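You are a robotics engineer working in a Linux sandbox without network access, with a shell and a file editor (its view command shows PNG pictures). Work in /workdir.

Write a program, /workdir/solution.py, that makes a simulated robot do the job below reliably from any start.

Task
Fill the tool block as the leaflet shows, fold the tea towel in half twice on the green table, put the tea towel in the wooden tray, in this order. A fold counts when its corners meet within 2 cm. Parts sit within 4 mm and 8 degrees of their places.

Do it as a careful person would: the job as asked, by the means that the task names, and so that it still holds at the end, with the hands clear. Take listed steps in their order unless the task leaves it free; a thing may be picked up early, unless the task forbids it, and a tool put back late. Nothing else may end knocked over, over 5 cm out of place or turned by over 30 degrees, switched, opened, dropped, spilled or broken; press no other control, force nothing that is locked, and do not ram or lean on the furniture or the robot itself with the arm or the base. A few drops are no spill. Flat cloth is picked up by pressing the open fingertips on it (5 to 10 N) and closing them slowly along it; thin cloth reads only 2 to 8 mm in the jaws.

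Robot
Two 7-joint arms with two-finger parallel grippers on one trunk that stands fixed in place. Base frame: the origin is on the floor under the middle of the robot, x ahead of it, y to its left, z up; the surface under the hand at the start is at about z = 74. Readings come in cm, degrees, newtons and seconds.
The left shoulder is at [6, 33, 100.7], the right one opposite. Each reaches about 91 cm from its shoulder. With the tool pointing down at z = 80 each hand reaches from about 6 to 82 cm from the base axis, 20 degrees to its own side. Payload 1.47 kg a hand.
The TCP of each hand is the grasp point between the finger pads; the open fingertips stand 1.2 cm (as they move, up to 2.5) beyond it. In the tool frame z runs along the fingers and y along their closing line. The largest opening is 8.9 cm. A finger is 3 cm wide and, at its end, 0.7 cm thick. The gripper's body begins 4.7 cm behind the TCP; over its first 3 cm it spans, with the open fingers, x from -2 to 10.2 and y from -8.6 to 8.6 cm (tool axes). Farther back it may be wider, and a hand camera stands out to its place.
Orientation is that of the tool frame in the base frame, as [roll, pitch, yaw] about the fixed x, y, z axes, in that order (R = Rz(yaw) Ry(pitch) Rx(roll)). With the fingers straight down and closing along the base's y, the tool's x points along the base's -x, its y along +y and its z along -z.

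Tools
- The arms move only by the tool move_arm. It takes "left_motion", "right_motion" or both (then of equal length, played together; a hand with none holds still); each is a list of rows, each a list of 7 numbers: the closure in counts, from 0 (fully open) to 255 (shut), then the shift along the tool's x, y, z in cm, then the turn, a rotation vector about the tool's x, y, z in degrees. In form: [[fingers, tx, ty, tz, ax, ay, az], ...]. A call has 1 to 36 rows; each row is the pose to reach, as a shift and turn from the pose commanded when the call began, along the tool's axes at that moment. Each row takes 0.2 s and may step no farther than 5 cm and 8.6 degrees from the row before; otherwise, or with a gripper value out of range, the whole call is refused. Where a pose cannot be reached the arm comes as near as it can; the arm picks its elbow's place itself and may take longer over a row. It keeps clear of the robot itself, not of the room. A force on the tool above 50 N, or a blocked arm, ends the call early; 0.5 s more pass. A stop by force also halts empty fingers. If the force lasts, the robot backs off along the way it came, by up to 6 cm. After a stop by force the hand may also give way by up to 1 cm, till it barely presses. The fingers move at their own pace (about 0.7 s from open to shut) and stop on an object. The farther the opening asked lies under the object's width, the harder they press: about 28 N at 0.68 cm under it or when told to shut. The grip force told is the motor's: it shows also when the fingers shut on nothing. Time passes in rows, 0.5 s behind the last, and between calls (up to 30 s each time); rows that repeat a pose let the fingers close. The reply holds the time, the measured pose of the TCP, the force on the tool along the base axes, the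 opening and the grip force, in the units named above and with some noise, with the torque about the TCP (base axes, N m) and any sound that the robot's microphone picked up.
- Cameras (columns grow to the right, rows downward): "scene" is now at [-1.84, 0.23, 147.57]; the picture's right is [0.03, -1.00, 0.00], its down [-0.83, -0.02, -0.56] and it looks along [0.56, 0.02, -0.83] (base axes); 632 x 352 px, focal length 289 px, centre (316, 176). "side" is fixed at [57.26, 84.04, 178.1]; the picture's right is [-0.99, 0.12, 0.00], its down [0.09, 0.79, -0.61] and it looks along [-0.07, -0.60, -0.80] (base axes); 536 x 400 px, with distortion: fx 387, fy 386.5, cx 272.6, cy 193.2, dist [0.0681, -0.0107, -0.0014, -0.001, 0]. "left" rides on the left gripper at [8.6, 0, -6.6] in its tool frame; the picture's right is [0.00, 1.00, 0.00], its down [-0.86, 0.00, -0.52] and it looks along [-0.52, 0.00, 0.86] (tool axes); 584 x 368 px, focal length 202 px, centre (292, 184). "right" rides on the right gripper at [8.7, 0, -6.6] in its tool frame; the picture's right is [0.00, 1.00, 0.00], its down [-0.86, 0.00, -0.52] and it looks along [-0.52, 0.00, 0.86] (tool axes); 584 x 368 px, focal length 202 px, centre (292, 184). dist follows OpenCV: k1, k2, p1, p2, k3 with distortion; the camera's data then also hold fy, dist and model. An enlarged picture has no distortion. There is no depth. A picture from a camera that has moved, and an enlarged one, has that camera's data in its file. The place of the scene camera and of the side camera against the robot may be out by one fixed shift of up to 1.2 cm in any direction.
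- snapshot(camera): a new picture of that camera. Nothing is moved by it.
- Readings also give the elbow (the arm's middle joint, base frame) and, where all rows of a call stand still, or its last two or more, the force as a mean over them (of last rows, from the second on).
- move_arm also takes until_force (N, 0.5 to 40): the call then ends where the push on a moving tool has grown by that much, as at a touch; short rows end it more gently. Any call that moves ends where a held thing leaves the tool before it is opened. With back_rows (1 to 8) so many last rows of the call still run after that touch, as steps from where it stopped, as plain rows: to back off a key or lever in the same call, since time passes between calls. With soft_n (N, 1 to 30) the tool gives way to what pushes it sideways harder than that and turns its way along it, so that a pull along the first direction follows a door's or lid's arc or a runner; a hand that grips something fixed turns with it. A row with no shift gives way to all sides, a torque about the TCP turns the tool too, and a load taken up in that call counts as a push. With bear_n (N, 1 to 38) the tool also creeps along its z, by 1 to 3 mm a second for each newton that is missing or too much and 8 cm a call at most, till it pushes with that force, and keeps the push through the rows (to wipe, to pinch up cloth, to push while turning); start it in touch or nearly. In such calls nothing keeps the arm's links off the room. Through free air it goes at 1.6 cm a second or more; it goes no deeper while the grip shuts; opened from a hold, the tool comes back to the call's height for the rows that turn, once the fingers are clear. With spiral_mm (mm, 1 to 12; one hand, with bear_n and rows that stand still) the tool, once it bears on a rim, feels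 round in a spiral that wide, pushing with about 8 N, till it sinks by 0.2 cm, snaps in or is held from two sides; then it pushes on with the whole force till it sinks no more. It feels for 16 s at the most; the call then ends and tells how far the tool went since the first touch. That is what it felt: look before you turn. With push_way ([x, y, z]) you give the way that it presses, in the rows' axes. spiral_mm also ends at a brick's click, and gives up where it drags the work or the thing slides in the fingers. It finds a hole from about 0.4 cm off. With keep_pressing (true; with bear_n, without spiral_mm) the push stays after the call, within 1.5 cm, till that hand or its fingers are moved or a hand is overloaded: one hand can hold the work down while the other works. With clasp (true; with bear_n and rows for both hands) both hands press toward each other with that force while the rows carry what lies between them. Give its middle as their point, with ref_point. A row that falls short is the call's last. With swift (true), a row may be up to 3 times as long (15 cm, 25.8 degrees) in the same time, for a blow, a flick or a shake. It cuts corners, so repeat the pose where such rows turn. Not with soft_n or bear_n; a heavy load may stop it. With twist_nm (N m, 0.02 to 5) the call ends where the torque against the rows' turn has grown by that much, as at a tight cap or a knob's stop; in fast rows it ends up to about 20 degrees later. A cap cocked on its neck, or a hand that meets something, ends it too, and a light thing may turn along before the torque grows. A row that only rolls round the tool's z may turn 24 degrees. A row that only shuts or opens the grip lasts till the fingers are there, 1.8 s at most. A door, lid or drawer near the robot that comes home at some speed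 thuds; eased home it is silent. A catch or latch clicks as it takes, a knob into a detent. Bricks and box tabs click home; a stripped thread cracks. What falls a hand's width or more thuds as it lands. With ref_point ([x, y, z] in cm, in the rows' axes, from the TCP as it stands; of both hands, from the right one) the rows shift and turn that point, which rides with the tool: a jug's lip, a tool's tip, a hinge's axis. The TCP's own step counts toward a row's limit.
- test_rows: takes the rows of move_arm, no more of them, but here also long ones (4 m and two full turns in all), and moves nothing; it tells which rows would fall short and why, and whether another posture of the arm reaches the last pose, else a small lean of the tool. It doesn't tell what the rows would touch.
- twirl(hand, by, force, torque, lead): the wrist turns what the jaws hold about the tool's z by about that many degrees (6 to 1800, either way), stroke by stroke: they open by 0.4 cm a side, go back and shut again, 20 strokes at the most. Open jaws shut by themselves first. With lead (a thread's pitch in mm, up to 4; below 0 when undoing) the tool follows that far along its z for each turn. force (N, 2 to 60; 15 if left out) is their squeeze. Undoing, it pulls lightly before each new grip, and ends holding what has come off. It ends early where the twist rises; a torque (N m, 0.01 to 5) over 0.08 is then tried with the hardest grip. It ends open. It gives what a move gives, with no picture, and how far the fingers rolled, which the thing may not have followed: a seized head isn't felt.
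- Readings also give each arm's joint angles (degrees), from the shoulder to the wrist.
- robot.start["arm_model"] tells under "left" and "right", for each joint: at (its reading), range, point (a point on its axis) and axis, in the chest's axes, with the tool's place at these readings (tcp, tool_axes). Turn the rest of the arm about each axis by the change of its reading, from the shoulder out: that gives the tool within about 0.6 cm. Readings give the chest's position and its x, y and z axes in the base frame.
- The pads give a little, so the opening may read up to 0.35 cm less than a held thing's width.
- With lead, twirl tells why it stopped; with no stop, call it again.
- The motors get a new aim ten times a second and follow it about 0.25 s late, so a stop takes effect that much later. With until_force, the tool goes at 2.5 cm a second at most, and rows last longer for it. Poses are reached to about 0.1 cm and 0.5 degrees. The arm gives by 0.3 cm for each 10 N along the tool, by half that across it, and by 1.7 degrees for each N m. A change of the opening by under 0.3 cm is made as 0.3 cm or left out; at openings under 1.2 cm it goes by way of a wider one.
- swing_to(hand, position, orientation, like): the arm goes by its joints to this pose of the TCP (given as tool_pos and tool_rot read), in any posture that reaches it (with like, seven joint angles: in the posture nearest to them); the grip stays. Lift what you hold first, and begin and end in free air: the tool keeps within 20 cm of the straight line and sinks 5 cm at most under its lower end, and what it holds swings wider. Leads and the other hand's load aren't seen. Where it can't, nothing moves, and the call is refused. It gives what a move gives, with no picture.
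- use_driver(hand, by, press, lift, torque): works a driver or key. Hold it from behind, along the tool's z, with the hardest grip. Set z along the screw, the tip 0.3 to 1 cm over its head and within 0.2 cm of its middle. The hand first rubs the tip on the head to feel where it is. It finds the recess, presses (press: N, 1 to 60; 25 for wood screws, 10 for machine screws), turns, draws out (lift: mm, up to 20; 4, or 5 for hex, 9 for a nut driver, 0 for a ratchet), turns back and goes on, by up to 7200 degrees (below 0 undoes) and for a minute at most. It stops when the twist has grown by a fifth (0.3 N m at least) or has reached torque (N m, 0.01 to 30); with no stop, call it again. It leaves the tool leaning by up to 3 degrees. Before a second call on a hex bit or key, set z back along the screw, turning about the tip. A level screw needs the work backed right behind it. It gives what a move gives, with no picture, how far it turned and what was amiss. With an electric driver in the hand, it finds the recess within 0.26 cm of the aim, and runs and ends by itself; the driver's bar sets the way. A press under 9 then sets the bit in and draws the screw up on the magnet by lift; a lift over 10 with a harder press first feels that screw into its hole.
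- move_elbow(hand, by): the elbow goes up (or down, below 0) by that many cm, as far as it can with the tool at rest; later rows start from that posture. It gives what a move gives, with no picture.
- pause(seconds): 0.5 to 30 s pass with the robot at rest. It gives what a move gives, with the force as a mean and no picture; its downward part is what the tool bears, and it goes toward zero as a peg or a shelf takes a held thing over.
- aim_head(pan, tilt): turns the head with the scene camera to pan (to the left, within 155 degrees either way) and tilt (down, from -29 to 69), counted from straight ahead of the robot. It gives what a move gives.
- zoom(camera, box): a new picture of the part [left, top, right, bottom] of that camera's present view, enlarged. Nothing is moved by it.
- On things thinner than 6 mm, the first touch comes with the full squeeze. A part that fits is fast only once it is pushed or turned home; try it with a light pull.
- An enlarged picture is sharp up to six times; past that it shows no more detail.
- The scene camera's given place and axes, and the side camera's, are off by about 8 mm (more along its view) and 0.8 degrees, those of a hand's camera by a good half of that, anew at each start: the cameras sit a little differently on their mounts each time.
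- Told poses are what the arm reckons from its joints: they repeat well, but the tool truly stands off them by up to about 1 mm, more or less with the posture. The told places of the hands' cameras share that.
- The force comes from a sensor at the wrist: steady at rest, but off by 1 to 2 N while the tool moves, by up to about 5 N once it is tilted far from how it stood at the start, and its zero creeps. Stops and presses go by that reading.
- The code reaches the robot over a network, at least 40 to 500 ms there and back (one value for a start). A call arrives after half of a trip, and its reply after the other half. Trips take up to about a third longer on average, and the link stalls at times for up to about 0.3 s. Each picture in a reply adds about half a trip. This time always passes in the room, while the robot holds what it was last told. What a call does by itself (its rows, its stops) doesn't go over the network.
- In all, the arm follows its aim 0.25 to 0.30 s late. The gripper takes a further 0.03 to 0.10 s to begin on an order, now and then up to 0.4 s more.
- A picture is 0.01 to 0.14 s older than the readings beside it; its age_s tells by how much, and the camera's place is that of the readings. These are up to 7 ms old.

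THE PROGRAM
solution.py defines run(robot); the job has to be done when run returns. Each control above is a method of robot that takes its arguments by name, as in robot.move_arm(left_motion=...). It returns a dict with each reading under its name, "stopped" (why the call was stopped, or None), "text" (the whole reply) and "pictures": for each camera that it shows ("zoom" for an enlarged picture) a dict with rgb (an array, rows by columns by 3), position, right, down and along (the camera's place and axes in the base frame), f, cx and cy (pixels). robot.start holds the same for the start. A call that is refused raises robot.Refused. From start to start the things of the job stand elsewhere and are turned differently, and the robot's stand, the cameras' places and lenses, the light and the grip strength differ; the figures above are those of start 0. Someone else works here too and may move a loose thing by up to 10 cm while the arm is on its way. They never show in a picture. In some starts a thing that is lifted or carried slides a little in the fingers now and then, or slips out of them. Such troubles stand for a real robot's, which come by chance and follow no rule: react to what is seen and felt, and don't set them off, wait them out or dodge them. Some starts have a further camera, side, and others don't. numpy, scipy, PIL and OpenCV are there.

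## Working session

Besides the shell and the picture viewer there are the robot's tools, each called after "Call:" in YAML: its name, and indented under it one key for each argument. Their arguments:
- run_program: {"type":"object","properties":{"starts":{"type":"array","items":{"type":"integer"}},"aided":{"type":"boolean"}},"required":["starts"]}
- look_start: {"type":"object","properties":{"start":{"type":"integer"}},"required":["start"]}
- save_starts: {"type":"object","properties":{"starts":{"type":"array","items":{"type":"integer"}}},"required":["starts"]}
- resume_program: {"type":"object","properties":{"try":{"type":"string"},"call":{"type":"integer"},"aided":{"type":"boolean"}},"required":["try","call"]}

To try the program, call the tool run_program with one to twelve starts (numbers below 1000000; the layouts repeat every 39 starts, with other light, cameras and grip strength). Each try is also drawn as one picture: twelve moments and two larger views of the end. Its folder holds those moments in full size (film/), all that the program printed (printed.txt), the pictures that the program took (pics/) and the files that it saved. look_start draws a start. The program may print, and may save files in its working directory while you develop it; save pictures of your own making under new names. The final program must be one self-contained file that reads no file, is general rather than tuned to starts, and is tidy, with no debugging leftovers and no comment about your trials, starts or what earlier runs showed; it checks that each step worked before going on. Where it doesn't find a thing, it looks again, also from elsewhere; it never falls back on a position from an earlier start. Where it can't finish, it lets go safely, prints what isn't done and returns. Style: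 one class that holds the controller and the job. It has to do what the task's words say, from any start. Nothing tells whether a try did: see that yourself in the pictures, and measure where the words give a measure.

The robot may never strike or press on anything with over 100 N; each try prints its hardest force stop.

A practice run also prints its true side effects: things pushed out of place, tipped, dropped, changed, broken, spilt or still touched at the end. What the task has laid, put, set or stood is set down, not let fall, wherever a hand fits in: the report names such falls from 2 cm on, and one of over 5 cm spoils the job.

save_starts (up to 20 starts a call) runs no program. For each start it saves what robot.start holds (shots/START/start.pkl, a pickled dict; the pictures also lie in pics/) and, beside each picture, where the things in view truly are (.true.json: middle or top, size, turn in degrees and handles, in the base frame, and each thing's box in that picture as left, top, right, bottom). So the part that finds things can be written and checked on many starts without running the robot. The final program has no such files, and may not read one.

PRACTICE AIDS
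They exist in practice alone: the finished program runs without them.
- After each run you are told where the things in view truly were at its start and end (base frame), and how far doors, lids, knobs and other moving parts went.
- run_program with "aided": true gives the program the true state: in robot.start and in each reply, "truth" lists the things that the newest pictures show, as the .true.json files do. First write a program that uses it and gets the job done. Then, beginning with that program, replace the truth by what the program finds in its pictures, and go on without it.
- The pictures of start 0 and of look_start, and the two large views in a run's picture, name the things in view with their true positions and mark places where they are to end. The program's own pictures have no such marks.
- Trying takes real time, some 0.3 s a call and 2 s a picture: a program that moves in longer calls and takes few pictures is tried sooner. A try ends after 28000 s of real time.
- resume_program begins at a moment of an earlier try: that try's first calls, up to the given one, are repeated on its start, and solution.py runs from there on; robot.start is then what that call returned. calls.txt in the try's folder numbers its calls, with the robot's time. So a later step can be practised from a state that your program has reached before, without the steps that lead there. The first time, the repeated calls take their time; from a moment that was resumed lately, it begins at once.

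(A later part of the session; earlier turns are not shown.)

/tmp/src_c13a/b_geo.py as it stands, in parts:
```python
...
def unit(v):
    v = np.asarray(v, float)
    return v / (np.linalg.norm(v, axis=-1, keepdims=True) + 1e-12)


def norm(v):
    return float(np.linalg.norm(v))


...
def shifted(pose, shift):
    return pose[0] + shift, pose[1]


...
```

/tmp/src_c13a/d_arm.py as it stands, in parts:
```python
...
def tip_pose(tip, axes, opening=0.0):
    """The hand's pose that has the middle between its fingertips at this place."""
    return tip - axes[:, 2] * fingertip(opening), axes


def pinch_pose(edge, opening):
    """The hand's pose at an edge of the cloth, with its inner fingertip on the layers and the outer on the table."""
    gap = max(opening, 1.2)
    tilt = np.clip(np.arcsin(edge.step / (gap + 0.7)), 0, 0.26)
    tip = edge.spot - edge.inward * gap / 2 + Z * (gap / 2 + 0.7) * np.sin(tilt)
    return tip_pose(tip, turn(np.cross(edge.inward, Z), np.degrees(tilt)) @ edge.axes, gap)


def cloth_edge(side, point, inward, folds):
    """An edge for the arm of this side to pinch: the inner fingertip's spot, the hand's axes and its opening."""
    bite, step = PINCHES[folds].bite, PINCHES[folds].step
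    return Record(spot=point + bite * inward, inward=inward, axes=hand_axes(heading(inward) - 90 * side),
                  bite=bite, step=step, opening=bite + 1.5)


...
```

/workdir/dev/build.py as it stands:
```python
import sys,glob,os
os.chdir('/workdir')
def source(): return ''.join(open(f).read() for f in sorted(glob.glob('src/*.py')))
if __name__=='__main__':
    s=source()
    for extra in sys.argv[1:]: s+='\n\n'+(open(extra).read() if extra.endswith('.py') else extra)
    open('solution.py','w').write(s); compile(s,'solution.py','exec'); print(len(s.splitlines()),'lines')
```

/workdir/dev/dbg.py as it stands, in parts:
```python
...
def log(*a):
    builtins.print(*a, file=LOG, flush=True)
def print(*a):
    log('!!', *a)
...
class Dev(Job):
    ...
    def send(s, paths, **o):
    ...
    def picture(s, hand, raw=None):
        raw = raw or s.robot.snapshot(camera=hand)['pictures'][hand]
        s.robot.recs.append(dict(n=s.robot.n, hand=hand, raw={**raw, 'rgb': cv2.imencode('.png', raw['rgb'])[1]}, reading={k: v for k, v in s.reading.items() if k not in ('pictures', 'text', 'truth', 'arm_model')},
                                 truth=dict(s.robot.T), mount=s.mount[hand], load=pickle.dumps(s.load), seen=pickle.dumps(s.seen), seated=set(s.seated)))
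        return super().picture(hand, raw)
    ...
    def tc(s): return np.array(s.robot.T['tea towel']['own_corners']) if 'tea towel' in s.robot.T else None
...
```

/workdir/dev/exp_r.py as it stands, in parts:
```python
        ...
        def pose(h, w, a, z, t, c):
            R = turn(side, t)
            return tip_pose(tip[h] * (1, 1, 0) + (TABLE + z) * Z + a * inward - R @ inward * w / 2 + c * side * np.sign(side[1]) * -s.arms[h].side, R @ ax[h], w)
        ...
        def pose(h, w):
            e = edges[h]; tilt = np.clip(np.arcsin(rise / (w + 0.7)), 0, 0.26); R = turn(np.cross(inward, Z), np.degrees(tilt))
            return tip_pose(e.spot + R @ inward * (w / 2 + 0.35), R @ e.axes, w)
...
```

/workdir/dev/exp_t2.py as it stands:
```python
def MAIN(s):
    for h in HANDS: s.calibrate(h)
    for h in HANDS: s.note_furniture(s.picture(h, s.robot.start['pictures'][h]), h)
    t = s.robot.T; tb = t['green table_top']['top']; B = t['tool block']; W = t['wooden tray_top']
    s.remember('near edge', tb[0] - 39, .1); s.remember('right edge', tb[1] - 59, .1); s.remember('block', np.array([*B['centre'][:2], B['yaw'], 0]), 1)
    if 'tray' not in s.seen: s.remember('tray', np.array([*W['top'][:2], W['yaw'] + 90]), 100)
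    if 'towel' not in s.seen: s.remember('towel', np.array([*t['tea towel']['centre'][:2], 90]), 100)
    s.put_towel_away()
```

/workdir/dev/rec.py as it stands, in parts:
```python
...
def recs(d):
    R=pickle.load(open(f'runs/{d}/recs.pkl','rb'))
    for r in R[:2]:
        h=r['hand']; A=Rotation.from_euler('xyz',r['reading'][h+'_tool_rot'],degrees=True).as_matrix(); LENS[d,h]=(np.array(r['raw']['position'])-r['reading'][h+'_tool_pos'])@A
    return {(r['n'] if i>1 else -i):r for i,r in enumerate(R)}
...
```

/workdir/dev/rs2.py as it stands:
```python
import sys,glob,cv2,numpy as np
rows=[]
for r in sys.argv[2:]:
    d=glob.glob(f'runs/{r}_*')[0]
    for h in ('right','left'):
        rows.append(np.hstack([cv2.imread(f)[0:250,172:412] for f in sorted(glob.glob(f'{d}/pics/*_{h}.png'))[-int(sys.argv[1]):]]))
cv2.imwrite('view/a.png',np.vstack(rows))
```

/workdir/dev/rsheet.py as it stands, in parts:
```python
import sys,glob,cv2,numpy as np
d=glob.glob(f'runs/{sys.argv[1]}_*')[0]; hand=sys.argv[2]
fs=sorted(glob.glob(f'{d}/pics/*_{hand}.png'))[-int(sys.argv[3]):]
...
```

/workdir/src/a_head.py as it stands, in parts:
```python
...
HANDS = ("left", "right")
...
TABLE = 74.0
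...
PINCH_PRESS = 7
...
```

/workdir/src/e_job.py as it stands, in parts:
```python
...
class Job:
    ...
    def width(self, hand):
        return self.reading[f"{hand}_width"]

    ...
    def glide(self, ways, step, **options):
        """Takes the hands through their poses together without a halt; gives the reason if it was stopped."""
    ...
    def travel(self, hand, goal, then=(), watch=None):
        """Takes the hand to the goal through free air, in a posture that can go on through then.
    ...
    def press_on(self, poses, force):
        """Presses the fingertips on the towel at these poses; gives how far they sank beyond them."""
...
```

View /workdir/view/a.png

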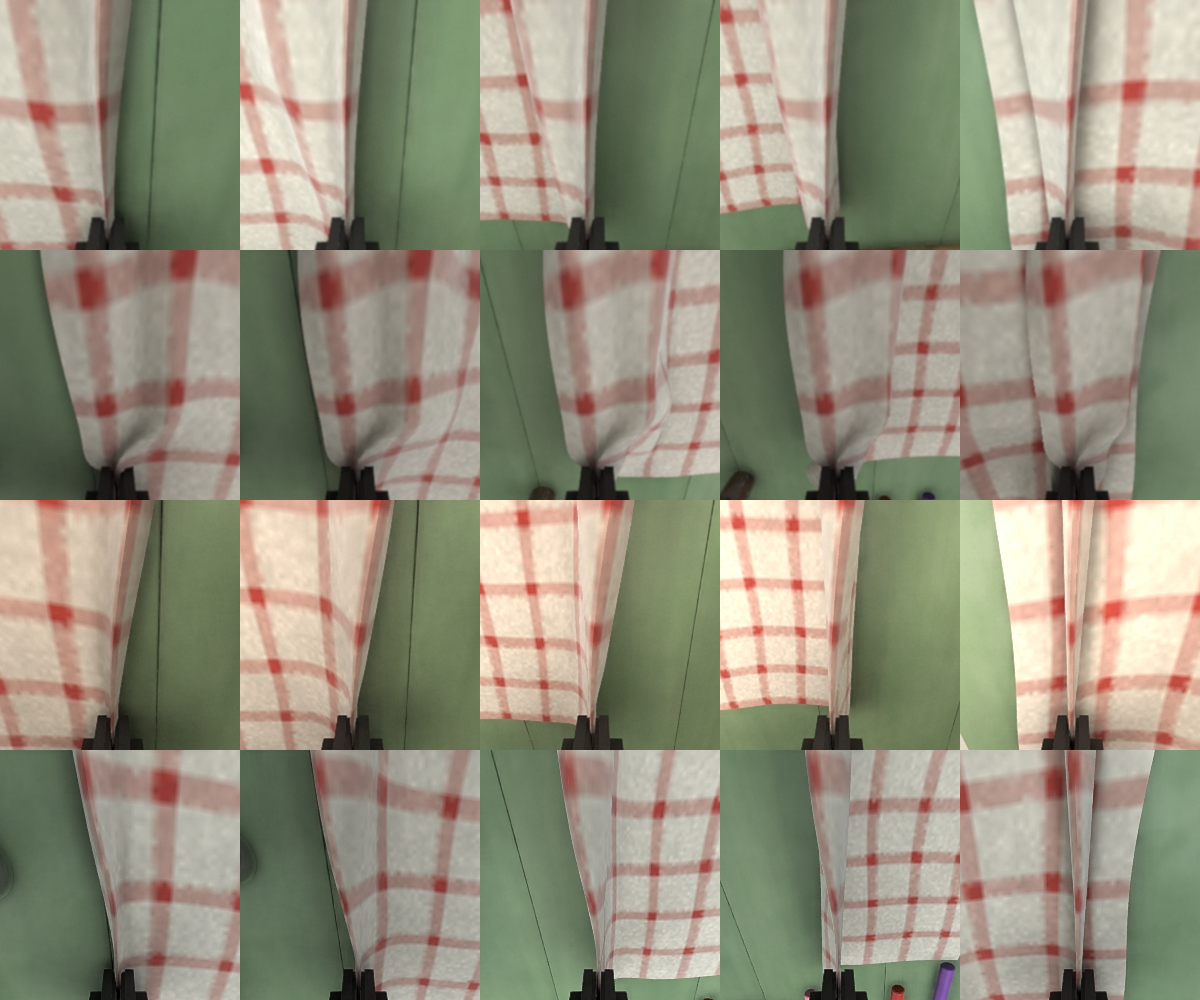

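```bash
cd /workdir && python dev/build.py dev/dbg.py dev/exp_r.py 'VARIANT=watch(0.9, length=19.3)' dev/resume.py
```

```text
2390 lines
```

Call:
resume_program:
  try: "075_start27334"
  call: 13
  aided: true

```text
start 27334: the program ran to its end; ended at 41 s after 18 calls; force stops 0; side effects: tea towel is still touched; picture: runs/089_start27334/film.png
truly, at the start (base frame, cm): tool block middle [65.9, 32.2, 76.0], turned 109.0 degrees; little spade middle [46.3, 25.1, 74.7], turned 178.0 degrees; little rake middle [36.3, 31.2, 74.7], turned 174.0 degrees; little tamper middle [50.6, 27.9, 74.7], turned 176.0 degrees; little brush middle [40.8, 24.5, 74.7], turned 178.0 degrees; little dibber middle [54.3, 28.2, 74.7], turned 178.0 degrees; gravel vial middle [76.1, 5.0, 77.0], turned -73.0 degrees; sand vial middle [83.4, -3.8, 77.0], turned -116.0 degrees; charcoal vial middle [70.3, 3.6, 77.0], turned 59.0 degrees; chalk vial middle [73.9, -19.2, 77.0], turned -122.0 degrees; bark vial middle [63.3, 13.9, 77.0], turned 174.0 degrees; tea towel middle [49.7, -8.4, 74.1], its own corners [[34.8, -28.9, 74.1], [63.0, -29.1, 74.1], [63.9, 11.2, 74.1], [35.7, 11.4, 74.1]], 100% lying open; green table top [71.5, -5.0, 74.0], turned 90.0 degrees; wooden tray top [56.6, -45.0, 74.5], turned 93.0 degrees
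truly, at the end (base frame, cm): tool block middle [65.9, 32.2, 76.0], turned 109.0 degrees; little spade middle [46.3, 25.1, 74.7], turned 178.0 degrees; little rake middle [36.3, 31.2, 74.7], turned 174.0 degrees; little tamper middle [50.6, 27.9, 74.7], turned 176.0 degrees; little brush middle [40.8, 24.5, 74.7], turned 178.0 degrees; little dibber middle [54.3, 28.2, 74.7], turned 178.0 degrees; gravel vial middle [76.1, 5.0, 77.0], turned -73.0 degrees; sand vial middle [83.4, -3.8, 77.0], turned -116.0 degrees; charcoal vial middle [70.3, 3.6, 77.0], turned 59.0 degrees; chalk vial middle [73.9, -19.2, 77.0], turned -122.0 degrees; bark vial middle [63.3, 13.9, 77.0], turned 174.0 degrees; tea towel middle [43.6, -8.4, 74.4], its own corners [[36.5, -28.8, 74.1], [42.5, -27.5, 74.7], [44.1, 10.2, 74.4], [37.3, 11.2, 74.1]], 48% lying open; green table top [71.5, -5.0, 74.0], turned 90.0 degrees; wooden tray top [56.6, -45.0, 74.5], turned 93.0 degrees; wooden tray middle [56.6, -45.0, 75.4], turned -87.0 degrees
```

Call:
resume_program:
  try: "075_start27328"
  call: 21
  aided: true

```text
start 27328: the program ran to its end; ended at 47 s after 18 calls; force stops 0; side effects: tea towel is still touched; picture: runs/090_start27328/film.png
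truly, at the start (base frame, cm): tool block middle [54.7, 36.4, 76.0], turned 87.0 degrees; little spade middle [34.8, 31.3, 74.7], turned -178.0 degrees; little rake middle [25.3, 25.3, 74.7], turned -175.0 degrees; little tamper middle [39.1, 31.6, 74.7], turned 178.0 degrees; little brush middle [30.3, 31.1, 74.7], turned 179.0 degrees; little dibber middle [44.2, 34.0, 74.7], turned -176.0 degrees; gravel vial middle [55.7, 19.5, 77.0], turned -126.0 degrees; sand vial middle [57.0, -8.2, 77.0], turned 152.0 degrees; charcoal vial middle [77.1, 5.2, 77.0], turned 165.0 degrees; chalk vial middle [57.0, -2.1, 77.1], turned -64.0 degrees; bark vial middle [40.7, 20.3, 77.0], turned -8.0 degrees; tea towel middle [41.7, -4.6, 74.1], its own corners [[25.5, -24.0, 74.1], [53.6, -26.0, 74.1], [57.2, 13.9, 74.1], [29.2, 16.2, 74.1]], 100% lying open; green table top [61.5, 0.0, 74.0], turned 90.0 degrees; wooden tray top [47.4, -43.9, 74.5], turned 110.0 degrees
truly, at the end (base frame, cm): tool block middle [54.7, 36.4, 76.0], turned 87.0 degrees; little spade middle [34.8, 31.3, 74.7], turned -178.0 degrees; little rake middle [25.3, 25.3, 74.7], turned -175.0 degrees; little tamper middle [39.1, 31.6, 74.7], turned 178.0 degrees; little brush middle [30.3, 31.1, 74.7], turned 179.0 degrees; little dibber middle [44.2, 34.0, 74.7], turned -176.0 degrees; gravel vial middle [55.7, 19.5, 77.0], turned -126.0 degrees; sand vial middle [57.9, -8.4, 77.0], turned 154.0 degrees; charcoal vial middle [77.1, 5.2, 77.0], turned 165.0 degrees; chalk vial middle [58.8, -2.4, 77.0], turned -68.0 degrees; bark vial middle [40.7, 20.3, 77.0], turned -8.0 degrees; tea towel middle [38.3, -4.7, 74.4], its own corners [[29.9, -24.5, 74.1], [30.9, -23.2, 77.0], [40.0, 13.7, 74.5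], [33.8, 15.5, 74.1]], 48% lying open; green table top [61.5, 0.0, 74.0], turned 90.0 degrees; wooden tray top [47.4, -43.9, 74.5], turned 110.0 degrees; wooden tray middle [47.4, -43.9, 75.4], turned -70.0 degrees
```

```bash
cd /workdir && cat runs/089_*/log.txt runs/090_*/log.txt; python dev/rs2.py 6 089 090
```

```text
drawn   w 0.2 tip [24.6  0.2] [24.7  0.3] c [0.  0.  0.1] [-2.6 27.1  0.2] [-39.8  26.7   0.5] [-40.2  -0.1   0.1]
stretch w 0.2 tip [24.5  0.3] [24.6  0.3] c [ 0.  -0.1  0.1] [-2.2 27.   0.2] [-40.2  26.7   0.5] [-40.2  -0.    0.1]
arch    w 0.2 tip [23.5  2.9] [23.6  3. ] c [ 0.  -0.1  0.1] [-2.1 25.9  3. ] [-40.6  24.8   3.1] [-40.2   0.1   0.1]
arch    w 0.2 tip [19.4  7.4] [19.4  7.5] c [ 0.  -0.1  0.1] [-2.6 22.1  7.7] [-40.4  21.    7.6] [-40.3   0.3   0.1]
arch    w 0.2 tip [14.3  9.9] [14.2 10. ] c [ 0.  -0.1  0.1] [-2.9 17.2 10.2] [-40.2  15.5  10.1] [-40.3   0.3   0.1]
arch    w 0.3 tip [3.9 1.1] [3.7 1.3] c [-0.2 -0.1  0.1] [-2.1  5.9  1.4] [-39.2   5.7   1.3] [-40.1  -0.5   0.1]
open    w 4.2 tip [3.9 1.2] [3.7 1.4] c [-0.1  0.1  0.1] [-1.6  6.   0.7] [-39.3   6.3   0.4] [-40.1  -0.5   0.1]
[16 p10 t41] END real 53 cpu 1
drawn   w 0.2 tip [24.6  0.3] [24.7  0.3] c [0.  0.  0.1] [-2.7 27.1  0.3] [-39.5  26.7   0.3] [-40.3  -0.1   0.1]
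stretch w 0.2 tip [24.6  0.4] [24.7  0.5] c [0.  0.  0.1] [-2.2 27.   0.5] [-39.8  26.8   0.4] [-40.3   0.1   0.1]
arch    w 0.2 tip [23.6  2.9] [23.7  2.9] c [ 0.  -0.1  0.1] [-2.  25.9  3. ] [-40.3  25.2   2.9] [-40.2   0.2   0.1]
arch    w 0.2 tip [19.6  7.4] [19.5  7.5] c [ 0.  -0.1  0.1] [-2.1 21.9  7.8] [-39.8  21.5   7.4] [-40.3   0.3   0.1]
arch    w 0.2 tip [14.3 10. ] [14.2 10. ] c [ 0.  -0.1  0.1] [-2.8 17.2 10.3] [-39.8  15.9  10. ] [-40.3   0.3   0.1]
arch    w 0.3 tip [4.1 1.1] [3.8 1.3] c [-0.2 -0.2  0.1] [-2.1  6.1  1.5] [-38.6   6.2   1. ] [-40.2   0.1   0.1]
open    w 4.2 tip [4.1 1.2] [3.7 1.2] c [0.  0.  0.1] [-1.4  0.9  3. ] [-39.    6.5   0.5] [-40.2   0.1   0.1]
[16 p10 t47] END real 62 cpu 1
```

View /workdir/view/a.png

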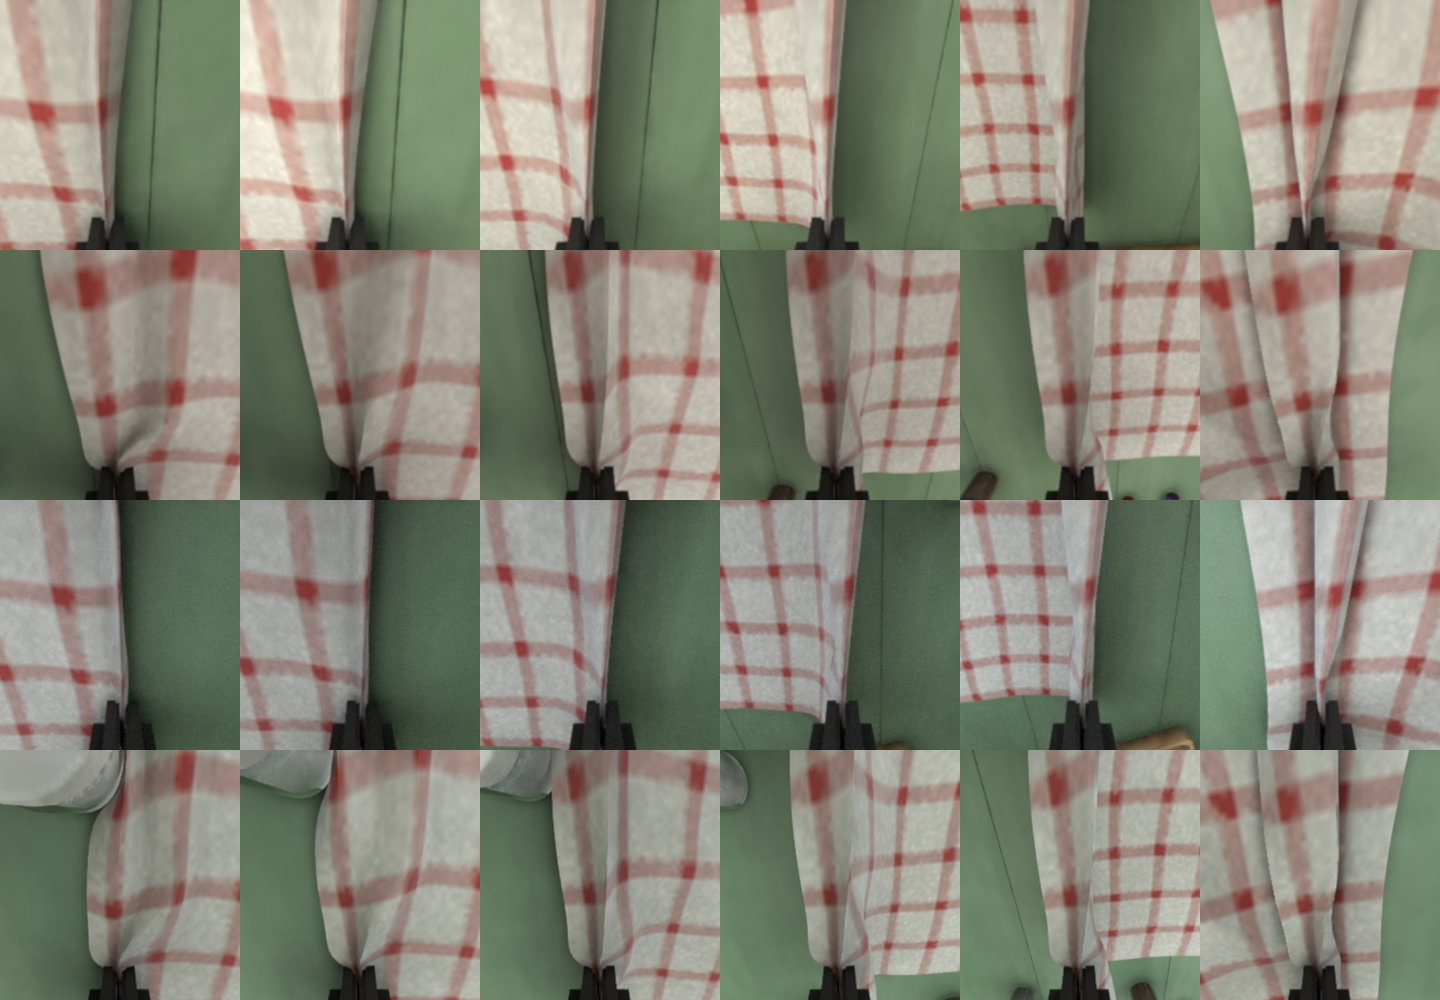

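```bash
cd /workdir && cat > dev/exp_pp.py <<'E'
def PINCHMAP(s, combos):
    first = True
    for inset, bite in combos:
        t = s.tc() * (1, 1, 0) + TABLE * Z
        leftward = unit(t[2] - t[1]); inward = np.cross(Z, leftward); edges = {}
        for hand, c in (('right', t[1]), ('left', t[2])):
            side = s.arms[hand].side
            e = edges[hand] = cloth_edge(side, c - side * leftward * inset + inward * (bite - 4), inward, 0)
        downs = {h: pinch_pose(e, e.opening) for h, e in edges.items()}
        for h, d in downs.items():
            s.opening[h] = edges[h].opening
            if first: s.travel(h, shifted(d, 8 * Z), [d])
        first = False
        s.glide({h: [shifted(d, 3 * Z)] for h, d in downs.items()}, 2.0)
        sunk = s.press_on(downs, PINCH_PRESS)
        openings = np.r_[np.arange(edges["right"].opening - 0.4, 0, -0.4), 0, 0, 0]
        s.opening.update(dict.fromkeys(edges, openings))
        s.send({h: [shifted(pinch_pose(e, o), sunk[h]) for o in openings] for h, e in edges.items()}, bear_n=PINCH_PRESS)
        s.glide({h: [tip_pose(e.spot - inward * 1.2 + 0.8 * Z, e.axes)] for h, e in edges.items()}, 1.0)
        for h in ('right', 'left'): s.picture(h)
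        u = s.tc(); F = np.array([leftward, -inward, Z]).T
        log('PP', inset, bite, s.width('right'), s.width('left'), ((u[1] - t[1]) @ F).round(1), ((u[2] - t[2]) @ F).round(1), 'len', round(norm(t[2] - t[1]), 1), round(norm(t[1] - t[0]), 1))
        s.opening.update(dict.fromkeys(HANDS, np.linspace(1.5, 5.5, 5)))
        s.send({h: [s.pose(h)] * 5 for h in HANDS})
        s.glide({h: [shifted(s.pose(h), 4 * Z)] * 2 for h in HANDS}, 2.0)
def pp(s):
    k = int(s.robot.T['tea towel']['centre'][0] * 10); combos = list(product((5.0, 5.33, 5.67, 6.0, 6.33, 6.67), (3.5, 4.0, 4.5)))
    np.random.default_rng(k).shuffle(combos); PINCHMAP(s, combos)
Dev.put_towel_away = pp
E
python dev/build.py dev/dbg.py dev/exp_t2.py dev/exp_pp.py; python - <<'E'
import pickle,glob,json,numpy as np
for i in range(39):
    f=glob.glob(f'shots/{i}/pics/*scene.true.json')
    if not f: continue
    T=json.load(open(f[0])); T=T['things'] if isinstance(T,dict) and 'things' in T else T
    tw=[t for t in T if t['name']=='tea towel']
    if not tw: continue
    c=np.array(tw[0]['own_corners']); v=[t['centre'] for t in T if 'vial' in t['name']]
    print(i,len(v),round(min(p[0]-c[:,0].max() if c[:,1].min()-6<p[1]<c[:,1].max()+6 else 99 for p in v),1),round(c[:,0].max()),end=' | ')
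E
```

```text
2308 lines
0 5 7.6 57 | 1 5 3.8 59 | 2 5 4.7 64 | 3 5 2.8 59 | 4 5 6.1 51 | 5 5 -9.8 57 | 6 5 5.5 51 | 7 5 -22.7 55 | 8 5 -10.2 54 | 9 5 5.3 58 | 10 5 4.2 58 | 11 5 6.0 58 | 12 5 -4.7 59 | 13 5 0.5 60 | 14 5 3.2 59 | 15 5 -7.9 58 | 16 5 -6.8 69 | 17 5 6.0 58 | 18 5 4.7 52 | 19 5 3.8 52 | 20 5 5.4 58 | 21 5 3.9 59 | 22 5 -17.4 62 | 23 5 -11.5 52 | 24 5 3.3 58 | 25 5 1.9 66 | 26 5 -12.0 54 | 27 5 -15.8 59 | 28 5 -16.6 57 | 29 5 -21.1 59 | 30 5 4.8 56 | 31 5 4.1 52 | 32 5 -16.0 64 | 33 5 3.3 54 | 34 5 -0.7 64 | 35 5 -7.5 64 | 36 5 3.3 59 | 37 5 4.9 53 | 38 5 4.7 57 | 
```

Call:
run_program:
  starts: [27300,27311,27317]
  aided: true

```text
start 27300: the program ran to its end; ended at 318 s after 168 calls; force stops 0; side effects: none; picture: runs/091_start27300/film.png
truly, at the start (base frame, cm): tool block middle [59.5, 33.7, 76.0], turned 89.0 degrees; little spade middle [41.1, 30.8, 74.7], turned -174.0 degrees; little rake middle [29.5, 25.2, 74.7], turned -180.0 degrees; little tamper middle [45.3, 33.1, 74.7], turned -180.0 degrees; little brush middle [35.3, 31.6, 74.7], turned 179.0 degrees; little dibber middle [50.7, 32.6, 74.7], turned 167.0 degrees; gravel vial middle [66.4, 6.8, 77.0], turned 146.0 degrees; sand vial middle [83.0, -2.7, 77.0], turned 166.0 degrees; charcoal vial middle [67.6, -9.2, 77.0], turned -148.0 degrees; chalk vial middle [84.6, 5.7, 77.0], turned 20.0 degrees; bark vial middle [64.5, 16.8, 77.0], turned -86.0 degrees; tea towel middle [42.8, -4.6, 74.1], its own corners [[28.8, -25.6, 74.1], [56.9, -24.7, 74.1], [56.2, 15.5, 74.1], [28.1, 14.7, 74.1]], 100% lying open; green table top [66.5, 0.0, 74.0], turned 90.0 degrees; wooden tray top [58.4, -40.9, 74.5], turned 70.0 degrees; wooden tray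 middle [58.4, -40.9, 75.4], turned -110.0 degrees
truly, at the end (base frame, cm): tool block middle [59.5, 33.7, 76.0], turned 89.0 degrees; little spade middle [41.1, 30.8, 74.7], turned -174.0 degrees; little rake middle [29.5, 25.2, 74.7], turned -180.0 degrees; little tamper middle [45.3, 33.1, 74.7], turned -180.0 degrees; little brush middle [35.3, 31.6, 74.7], turned 179.0 degrees; little dibber middle [50.7, 32.6, 74.7], turned 167.0 degrees; gravel vial middle [66.4, 6.8, 77.0], turned 146.0 degrees; sand vial middle [83.0, -2.7, 77.0], turned 166.0 degrees; charcoal vial middle [67.6, -9.2, 77.0], turned -148.0 degrees; chalk vial middle [84.6, 5.7, 77.0], turned 20.0 degrees; bark vial middle [64.5, 16.8, 77.0], turned -86.0 degrees; tea towel middle [48.2, -4.5, 74.2], its own corners [[37.1, -27.0, 74.1], [64.5, -21.3, 74.1], [58.8, 15.8, 74.1], [31.5, 12.8, 74.1]], 99% lying open; green table top [66.5, 0.0, 74.0], turned 90.0 degrees; wooden tray top [58.4, -40.9, 74.5], turned 70.0 degrees; wooden tray middle [58.4, -40.9, 75.4], turned -110.0 degrees; tool block leaflet middle [85.3, 33.7, 87.3], turned -76.0 degrees

start 27311: the program ran to its end; ended at 333 s after 168 calls; force stops 0; side effects: none; picture: runs/091_start27311/film.png
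truly, at the start (base frame, cm): tool block middle [61.7, 39.0, 76.0], turned 101.0 degrees; little spade middle [40.5, 30.6, 74.7], turned -180.0 degrees; little rake middle [30.1, 37.2, 74.7], turned -176.0 degrees; little tamper middle [44.3, 29.8, 74.7], turned -177.0 degrees; little brush middle [35.9, 29.7, 74.7], turned -179.0 degrees; little dibber middle [51.8, 31.9, 74.7], turned -177.0 degrees; gravel vial middle [64.1, 1.5, 77.0], turned -94.0 degrees; sand vial middle [65.2, -19.1, 77.0], turned -141.0 degrees; charcoal vial middle [79.8, -10.1, 77.0], turned -64.0 degrees; chalk vial middle [69.9, -1.9, 77.0], turned -22.0 degrees; bark vial middle [67.7, 16.5, 77.0], turned -131.0 degrees; tea towel middle [44.1, -1.5, 74.1], its own corners [[29.5, -22.1, 74.1], [57.6, -22.0, 74.1], [58.1, 18.2, 74.1], [29.9, 18.2, 74.1]], 100% lying open; green table top [66.5, 0.0, 74.0], turned 90.0 degrees; wooden tray top [45.1, -39.1, 74.5], turned 111.0 degrees; wooden tray middle [45.1, -39.1, 75.4], turned -69.0 degrees
truly, at the end (base frame, cm): tool block middle [61.7, 39.0, 76.0], turned 101.0 degrees; little spade middle [40.5, 30.6, 74.7], turned -180.0 degrees; little rake middle [30.1, 37.2, 74.7], turned -176.0 degrees; little tamper middle [44.3, 29.8, 74.7], turned -177.0 degrees; little brush middle [35.9, 29.7, 74.7], turned -179.0 degrees; little dibber middle [51.8, 31.9, 74.7], turned -177.0 degrees; gravel vial middle [64.1, 1.5, 77.0], turned -94.0 degrees; sand vial middle [65.2, -19.1, 77.0], turned -141.0 degrees; charcoal vial middle [79.8, -10.1, 77.0], turned -64.0 degrees; chalk vial middle [69.9, -1.9, 77.0], turned -22.0 degrees; bark vial middle [67.7, 16.5, 77.0], turned -131.0 degrees; tea towel middle [47.8, -1.9, 74.3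], its own corners [[36.1, -23.8, 74.1], [63.2, -18.8, 74.1], [56.4, 17.7, 74.5], [32.9, 16.4, 74.1]], 91% lying open; green table top [66.5, 0.0, 74.0], turned 90.0 degrees; wooden tray top [45.1, -39.1, 74.5], turned 111.0 degrees; wooden tray middle [45.1, -39.1, 75.4], turned -69.0 degrees; tool block leaflet middle [81.5, 31.7, 87.3], turned -90.0 degrees

start 27317: the program ran to its end; ended at 334 s after 166 calls; force stops 0; side effects: none; picture: runs/091_start27317/film.png
truly, at the start (base frame, cm): tool block middle [60.4, 34.0, 76.0], turned 89.0 degrees; little spade middle [41.3, 24.9, 74.7], turned 177.0 degrees; little rake middle [29.7, 31.9, 74.7], turned -178.0 degrees; little tamper middle [47.7, 32.5, 74.7], turned 180.0 degrees; little brush middle [35.5, 21.5, 74.7], turned -180.0 degrees; little dibber middle [51.8, 24.8, 74.7], turned -178.0 degrees; gravel vial middle [63.9, -0.8, 77.0], turned -85.0 degrees; sand vial middle [77.4, -2.9, 77.0], turned -58.0 degrees; charcoal vial middle [64.5, -13.1, 77.0], turned 17.0 degrees; chalk vial middle [76.5, 9.6, 77.0], turned 17.0 degrees; bark vial middle [69.5, 9.4, 77.0], turned 97.0 degrees; tea towel middle [42.7, -6.4, 74.1], its own corners [[26.8, -26.0, 74.1], [54.9, -27.7, 74.1], [57.9, 12.4, 74.1], [29.8, 14.1, 74.1]], 100% lying open; green table top [66.5, -5.0, 74.0], turned 90.0 degrees; wooden tray top [48.5, -48.0, 74.5], turned 84.0 degrees; wooden tray middle [48.5, -48.0, 75.4], turned -96.0 degrees
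truly, at the end (base frame, cm): tool block middle [60.4, 34.0, 76.0], turned 89.0 degrees; little spade middle [41.3, 24.9, 74.7], turned 177.0 degrees; little rake middle [29.7, 31.9, 74.7], turned -178.0 degrees; little tamper middle [47.7, 32.5, 74.7], turned 180.0 degrees; little brush middle [35.5, 21.5, 74.7], turned -180.0 degrees; little dibber middle [51.8, 24.8, 74.7], turned -178.0 degrees; gravel vial middle [63.9, -0.8, 77.0], turned -85.0 degrees; sand vial middle [77.4, -2.9, 77.0], turned -58.0 degrees; charcoal vial middle [64.5, -13.1, 77.0], turned 17.0 degrees; chalk vial middle [76.5, 9.6, 77.0], turned 17.0 degrees; bark vial middle [69.5, 9.4, 77.0], turned 97.0 degrees; tea towel middle [47.7, -7.0, 74.2], its own corners [[33.8, -27.9, 74.1], [61.5, -25.6, 74.1], [61.3, 11.6, 74.1], [33.7, 12.4, 74.1]], 99% lying open; green table top [66.5, -5.0, 74.0], turned 90.0 degrees; wooden tray top [48.5, -48.0, 74.5], turned 84.0 degrees; wooden tray middle [48.5, -48.0, 75.4], turned -96.0 degrees; tool block leaflet middle [92.7, 17.9, 87.3], turned -94.0 degrees
```

```bash
cd /workdir && cat > dev/ppsheet.py <<'E'
import sys,glob,pickle,cv2,numpy as np
rows=[]
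for d in sorted(glob.glob(f'runs/{sys.argv[1]}_*')):
    L=[l.split() for l in open(d+'/log.txt') if l.startswith('PP')]
    R=pickle.load(open(d+'/recs.pkl','rb'))[2:]
    order=sorted(range(len(L)),key=lambda i:(float(L[i][2]),float(L[i][1])))
    for k in (0,1):
        row=[]
        for i in order:
            im=cv2.imdecode(R[2*i+k]['raw']['rgb'],1)[110:240,250:334,::-1].copy()
            cv2.putText(im,f'{float(L[i][1]):.1f}/{L[i][2]}',(2,12),0,.42,(255,0,0),1,cv2.LINE_AA); cv2.putText(im,f'{i}',(2,126),0,.42,(0,255,255),1,cv2.LINE_AA); row.append(im)
        rows.append(np.hstack(row))
w=max(r.shape[1] for r in rows)
cv2.imwrite('view/a.png',np.vstack([np.pad(r,((0,0),(0,w-r.shape[1]),(0,0))) for r in rows]))
E
python dev/ppsheet.py 091; cat runs/091_start27300/log.txt | cut -c1-150
```

```text
PP 5.67 4.5 0.24 0.29 [ 1.3 -1.2  0.3] [-1.2 -1.2  0.3] len 40.2 28.1
PP 6.0 4.5 0.24 0.29 [ 0.8 -0.3  0.1] [-0.7 -1.1  2.1] len 38.1 27.5
PP 5.0 3.5 0.24 0.24 [0.5 0.1 0.1] [-0.1 -0.4  0.5] len 37.5 27.6
PP 6.67 4.5 0.24 0.29 [ 0.2 -0.3  0.1] [-0.5 -0.3  0.7] len 37.4 27.8
PP 6.0 3.5 0.24 0.24 [0.4 0.4 0.1] [0.2 0.1 1.4] len 37.6 27.7
PP 5.33 4.5 0.24 0.29 [ 0.9 -0.8  0.1] [-0.4 -0.9  0.5] len 37.5 28.0
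PP 6.33 4.0 0.24 0.24 [0.1 0.1 0.1] [ 0.1 -0.3  1. ] len 37.1 27.6
PP 5.67 4.0 0.24 0.24 [ 0.4 -0.1  0.5] [-0.3 -0.4  1.2] len 37.7 27.8
PP 6.33 3.5 0.29 0.24 [0.4 0.6 0.1] [0.3 0.2 0.8] len 37.3 27.7
PP 6.33 4.5 0.24 0.29 [ 0.8 -0.2  0.1] [-0.4 -0.9  1.5] len 37.8 27.9
PP 5.0 4.0 0.24 0.24 [ 0.6 -0.3  0.1] [ 0.1 -0.6  0.5] len 37.1 27.8
PP 5.33 4.0 0.24 0.24 [ 0.5 -0.2  0.4] [-0.2 -0.6  0.3] len 37.4 27.8
PP 5.67 3.5 0.24 0.24 [0.3 0.5 0.1] [-0.   0.1  1.3] len 37.3 27.8
PP 6.0 4.0 0.24 0.24 [0.4 0.1 0.1] [-0.1 -0.6  1.4] len 37.4 27.9
PP 5.0 4.5 0.24 0.29 [ 0.8 -0.8  0.1] [-0.2 -1.   0.3] len 37.4 27.9
PP 6.67 4.0 0.24 0.24 [0.5 0.2 0.1] [-0.2  0.3  0.5] len 37.3 27.7
PP 6.67 3.5 0.24 0.24 [0.3 0.6 0.1] [0.4 0.3 0.7] len 37.3 27.8
PP 5.33 3.5 0.24 0.24 [0.8 0.2 0.1] [-0.3 -0.2  0.4] len 37.9 28.1
[168 p38 t318] END real 725 cpu 5
```

View /workdir/view/a.png

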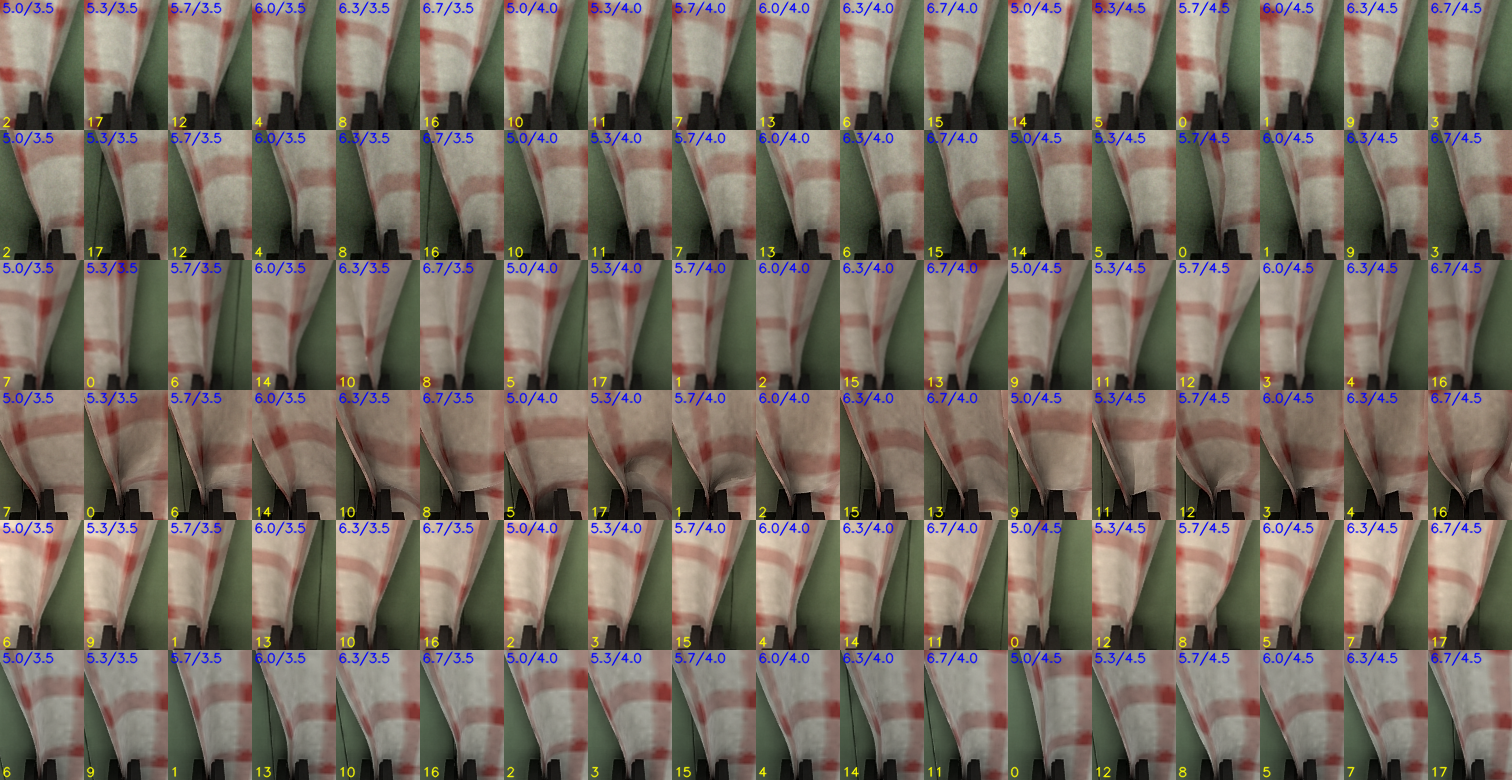

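```bash
cd /workdir && head -4 runs/091_start27311/log.txt | cut -c1-150;  head -2 runs/091_start27317/log.txt | cut -c1-150; cat > /tmp/q.py <<'E'
import sys,pickle,numpy as np
np.set_printoptions(precision=2,suppress=True,linewidth=200)
for d in sys.argv[1:]:
    R=pickle.load(open(f'runs/{d}/recs.pkl','rb'))
    print(d, np.array(R[0]['truth']['tea towel']['own_corners'])[1:3,:2].ravel())
    for r in R[2:3]:
        g=r['reading']
        for h in ('right','left'): print('  ',h,g[h+'_tool_pos'],g[h+'_tool_rot'],g[h+'_joint angles'],g[h+'_gripper_force'],g[h+'_ft_force'])
E
python /tmp/q.py 091_start27300 091_start27311 091_start27317; for d in 087_start27334 090_start27328 088_start27317; do for h in right left; do python - <<E
import json,glob
f=sorted(glob.glob('runs/$d/pics/*_$h.json'))[-6 if '090' in '$d' else -5]; j=json.load(open(f)); print('$d',f[-14:],[round(x,2) for x in j['position']], [round(x,3) for x in j['right']])
E
done; done; head -14 runs/091_start27311/calls.txt | tr '\n' ';'; head -14 runs/091_start27317/calls.txt | tr '\n' ';'
```

```text
PP 5.33 3.5 0.25 0.28 [ 1.3 -0.6  0.5] [-1.6 -1.2  0.1] len 40.2 28.1
PP 5.67 4.0 0.28 0.28 [ 0.7 -0.   0.5] [-0.7 -0.6  1.3] len 37.0 27.1
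PP 6.0 4.0 0.25 0.28 [0.1 0.3 0.1] [-0.3 -0.2  2.5] len 36.1 27.6
PP 6.0 4.5 0.25 0.28 [ 0.5 -0.1  0.1] [-1.1 -1.5  3.6] len 36.6 28.0
PP 5.0 4.5 0.28 0.28 [ 1.3 -1.4  1.1] [-1.  -1.2  0.4] len 40.2 28.2
PP 5.67 3.5 0.24 0.24 [0.3 0.5 0.6] [-0.3 -0.2  0.5] len 38.3 27.2
091_start27300 [ 56.9 -24.7  56.2  15.5]
   right [53.29, -19.11, 76.76] [179.9, 0.1, 91.1] [7.5, 23.2, 8.9, 123.4, -6.4, 33.8, -70.1] 18.2 [0.1, 0.9, -0.1]
   left [52.81, 9.86, 76.73] [179.7, 0.1, -88.8] [47.3, 29.4, -21.8, 115.6, 17.1, 38.4, -74.3] 14.4 [-0.1, -0.7, -0.2]
091_start27311 [ 57.6 -22.   58.1  18.2]
   right [55.26, -16.6, 76.74] [-179.7, 0.2, 88.9] [17.2, 26.9, 1.3, 116.8, -1.2, 36.7, -69.6] 21.5 [0.2, 3.1, 0.1]
   left [55.54, 12.83, 76.71] [179.8, -0.3, -91.1] [61.0, 38.1, -42.2, 111.3, 36.5, 44.9, -93.3] 22.2 [0.1, -3.6, 0.2]
091_start27317 [ 54.9 -27.7  57.9  12.4]
   right [51.88, -22.46, 76.88] [-179.9, 0.2, 85.5] [60.8, 29.4, -47.6, 126.4, 35.3, 38.4, -97.4] 8.4 [0.0, 0.6, 0.3]
   left [54.01, 7.72, 76.74] [179.8, 0.3, -94.4] [50.0, 33.0, -23.8, 110.3, 19.2, 41.0, -79.5] 8.6 [0.1, -0.6, 0.1]
087_start27334 021_right.json [61.68, -14.3, 83.44] [0.999, -0.034, -0.006]
087_start27334 /020_left.json [61.83, -3.42, 83.08] [-0.999, 0.033, 0.005]
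090_start27328 029_right.json [55.8, -11.61, 83.45] [0.995, -0.096, -0.002]
090_start27328 /028_left.json [56.94, -0.79, 83.18] [-0.996, 0.095, 0.008]
088_start27317 020_right.json [56.82, -13.05, 83.57] [0.997, -0.074, -0.011]
088_start27317 /019_left.json [57.51, -1.98, 83.2] [-0.997, 0.078, -0.001]
1 0.9 s move_arm;2 1.2 s zoom;3 2.4 s move_arm;4 2.7 s zoom;5 8.7 s move_arm;6 12.9 s move_arm;7 14.5 s move_arm;8 15.9 s move_arm;9 18.1 s move_arm;10 22.1 s move_arm;11 23.3 s move_arm;12 23.6 s snapshot;13 24.1 s snapshot;14 27.0 s move_arm;1 0.1 s zoom;2 0.4 s zoom;3 6.2 s move_arm;4 10.2 s move_arm;5 11.7 s move_arm;6 12.9 s move_arm;7 14.9 s move_arm;8 24.1 s move_arm;9 25.1 s move_arm;10 25.2 s snapshot;11 25.4 s snapshot;12 28.1 s move_arm;13 29.8 s move_arm;14 31.0 s move_arm;
```

```bash
cd /workdir && python - <<'E'
import pickle,cv2,numpy as np
rows=[]
for d,i in (('091_start27311',0),('091_start27317',0)):
    R=pickle.load(open(f'runs/{d}/recs.pkl','rb'))[2:]
    rows.append(np.hstack([cv2.resize(cv2.imdecode(R[2*i+k]['raw']['rgb'],1)[:,60:524,::-1],None,fx=1.3,fy=1.3) for k in (0,1)]))
    print(d,[(r['reading']['right_ft_force'][1],r['reading']['left_ft_force'][1]) for r in R[::2]])
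R=pickle.load(open(f'runs/091_start27300/recs.pkl','rb'))[2:]; print([(r['reading']['right_ft_force'][1],r['reading']['left_ft_force'][1]) for r in R[::2]])
cv2.imwrite('view/a.png',np.vstack(rows))
E
```

```text
091_start27311 [(3.1, -3.6), (0.2, -0.8), (-0.1, -0.4), (0.0, -0.1), (0.1, -0.4), (-0.1, -0.1), (1.5, -1.9), (-0.4, -0.2), (0.7, -1.5), (0.2, -0.3), (0.5, -0.4), (0.0, -0.2), (0.0, 0.0), (0.0, -0.1), (0.0, -0.2), (0.1, -1.1), (-0.1, -0.3), (0.1, -0.3)]
091_start27317 [(0.6, -0.6), (-0.2, -0.1), (0.2, 0.0), (0.2, -0.2), (0.1, -0.1), (0.5, 0.0), (0.2, -0.2), (0.6, -0.5), (0.3, -0.1), (0.7, -0.2), (0.1, 0.0), (0.8, -0.4), (0.8, -0.2), (0.8, -0.1), (0.8, -0.1), (0.7, -0.2), (0.2, -0.3), (0.8, -0.5)]
[(0.9, -0.7), (0.2, -0.3), (-0.2, -0.6), (0.2, -0.3), (0.2, -0.3), (0.2, -0.3), (0.2, -0.4), (0.2, -0.2), (0.2, -0.5), (0.1, -0.4), (0.0, -0.6), (0.1, -0.4), (0.1, -0.3), (0.1, -0.5), (0.2, -0.5), (-0.1, -0.7), (-0.2, -0.3), (-0.1, -0.3)]
```

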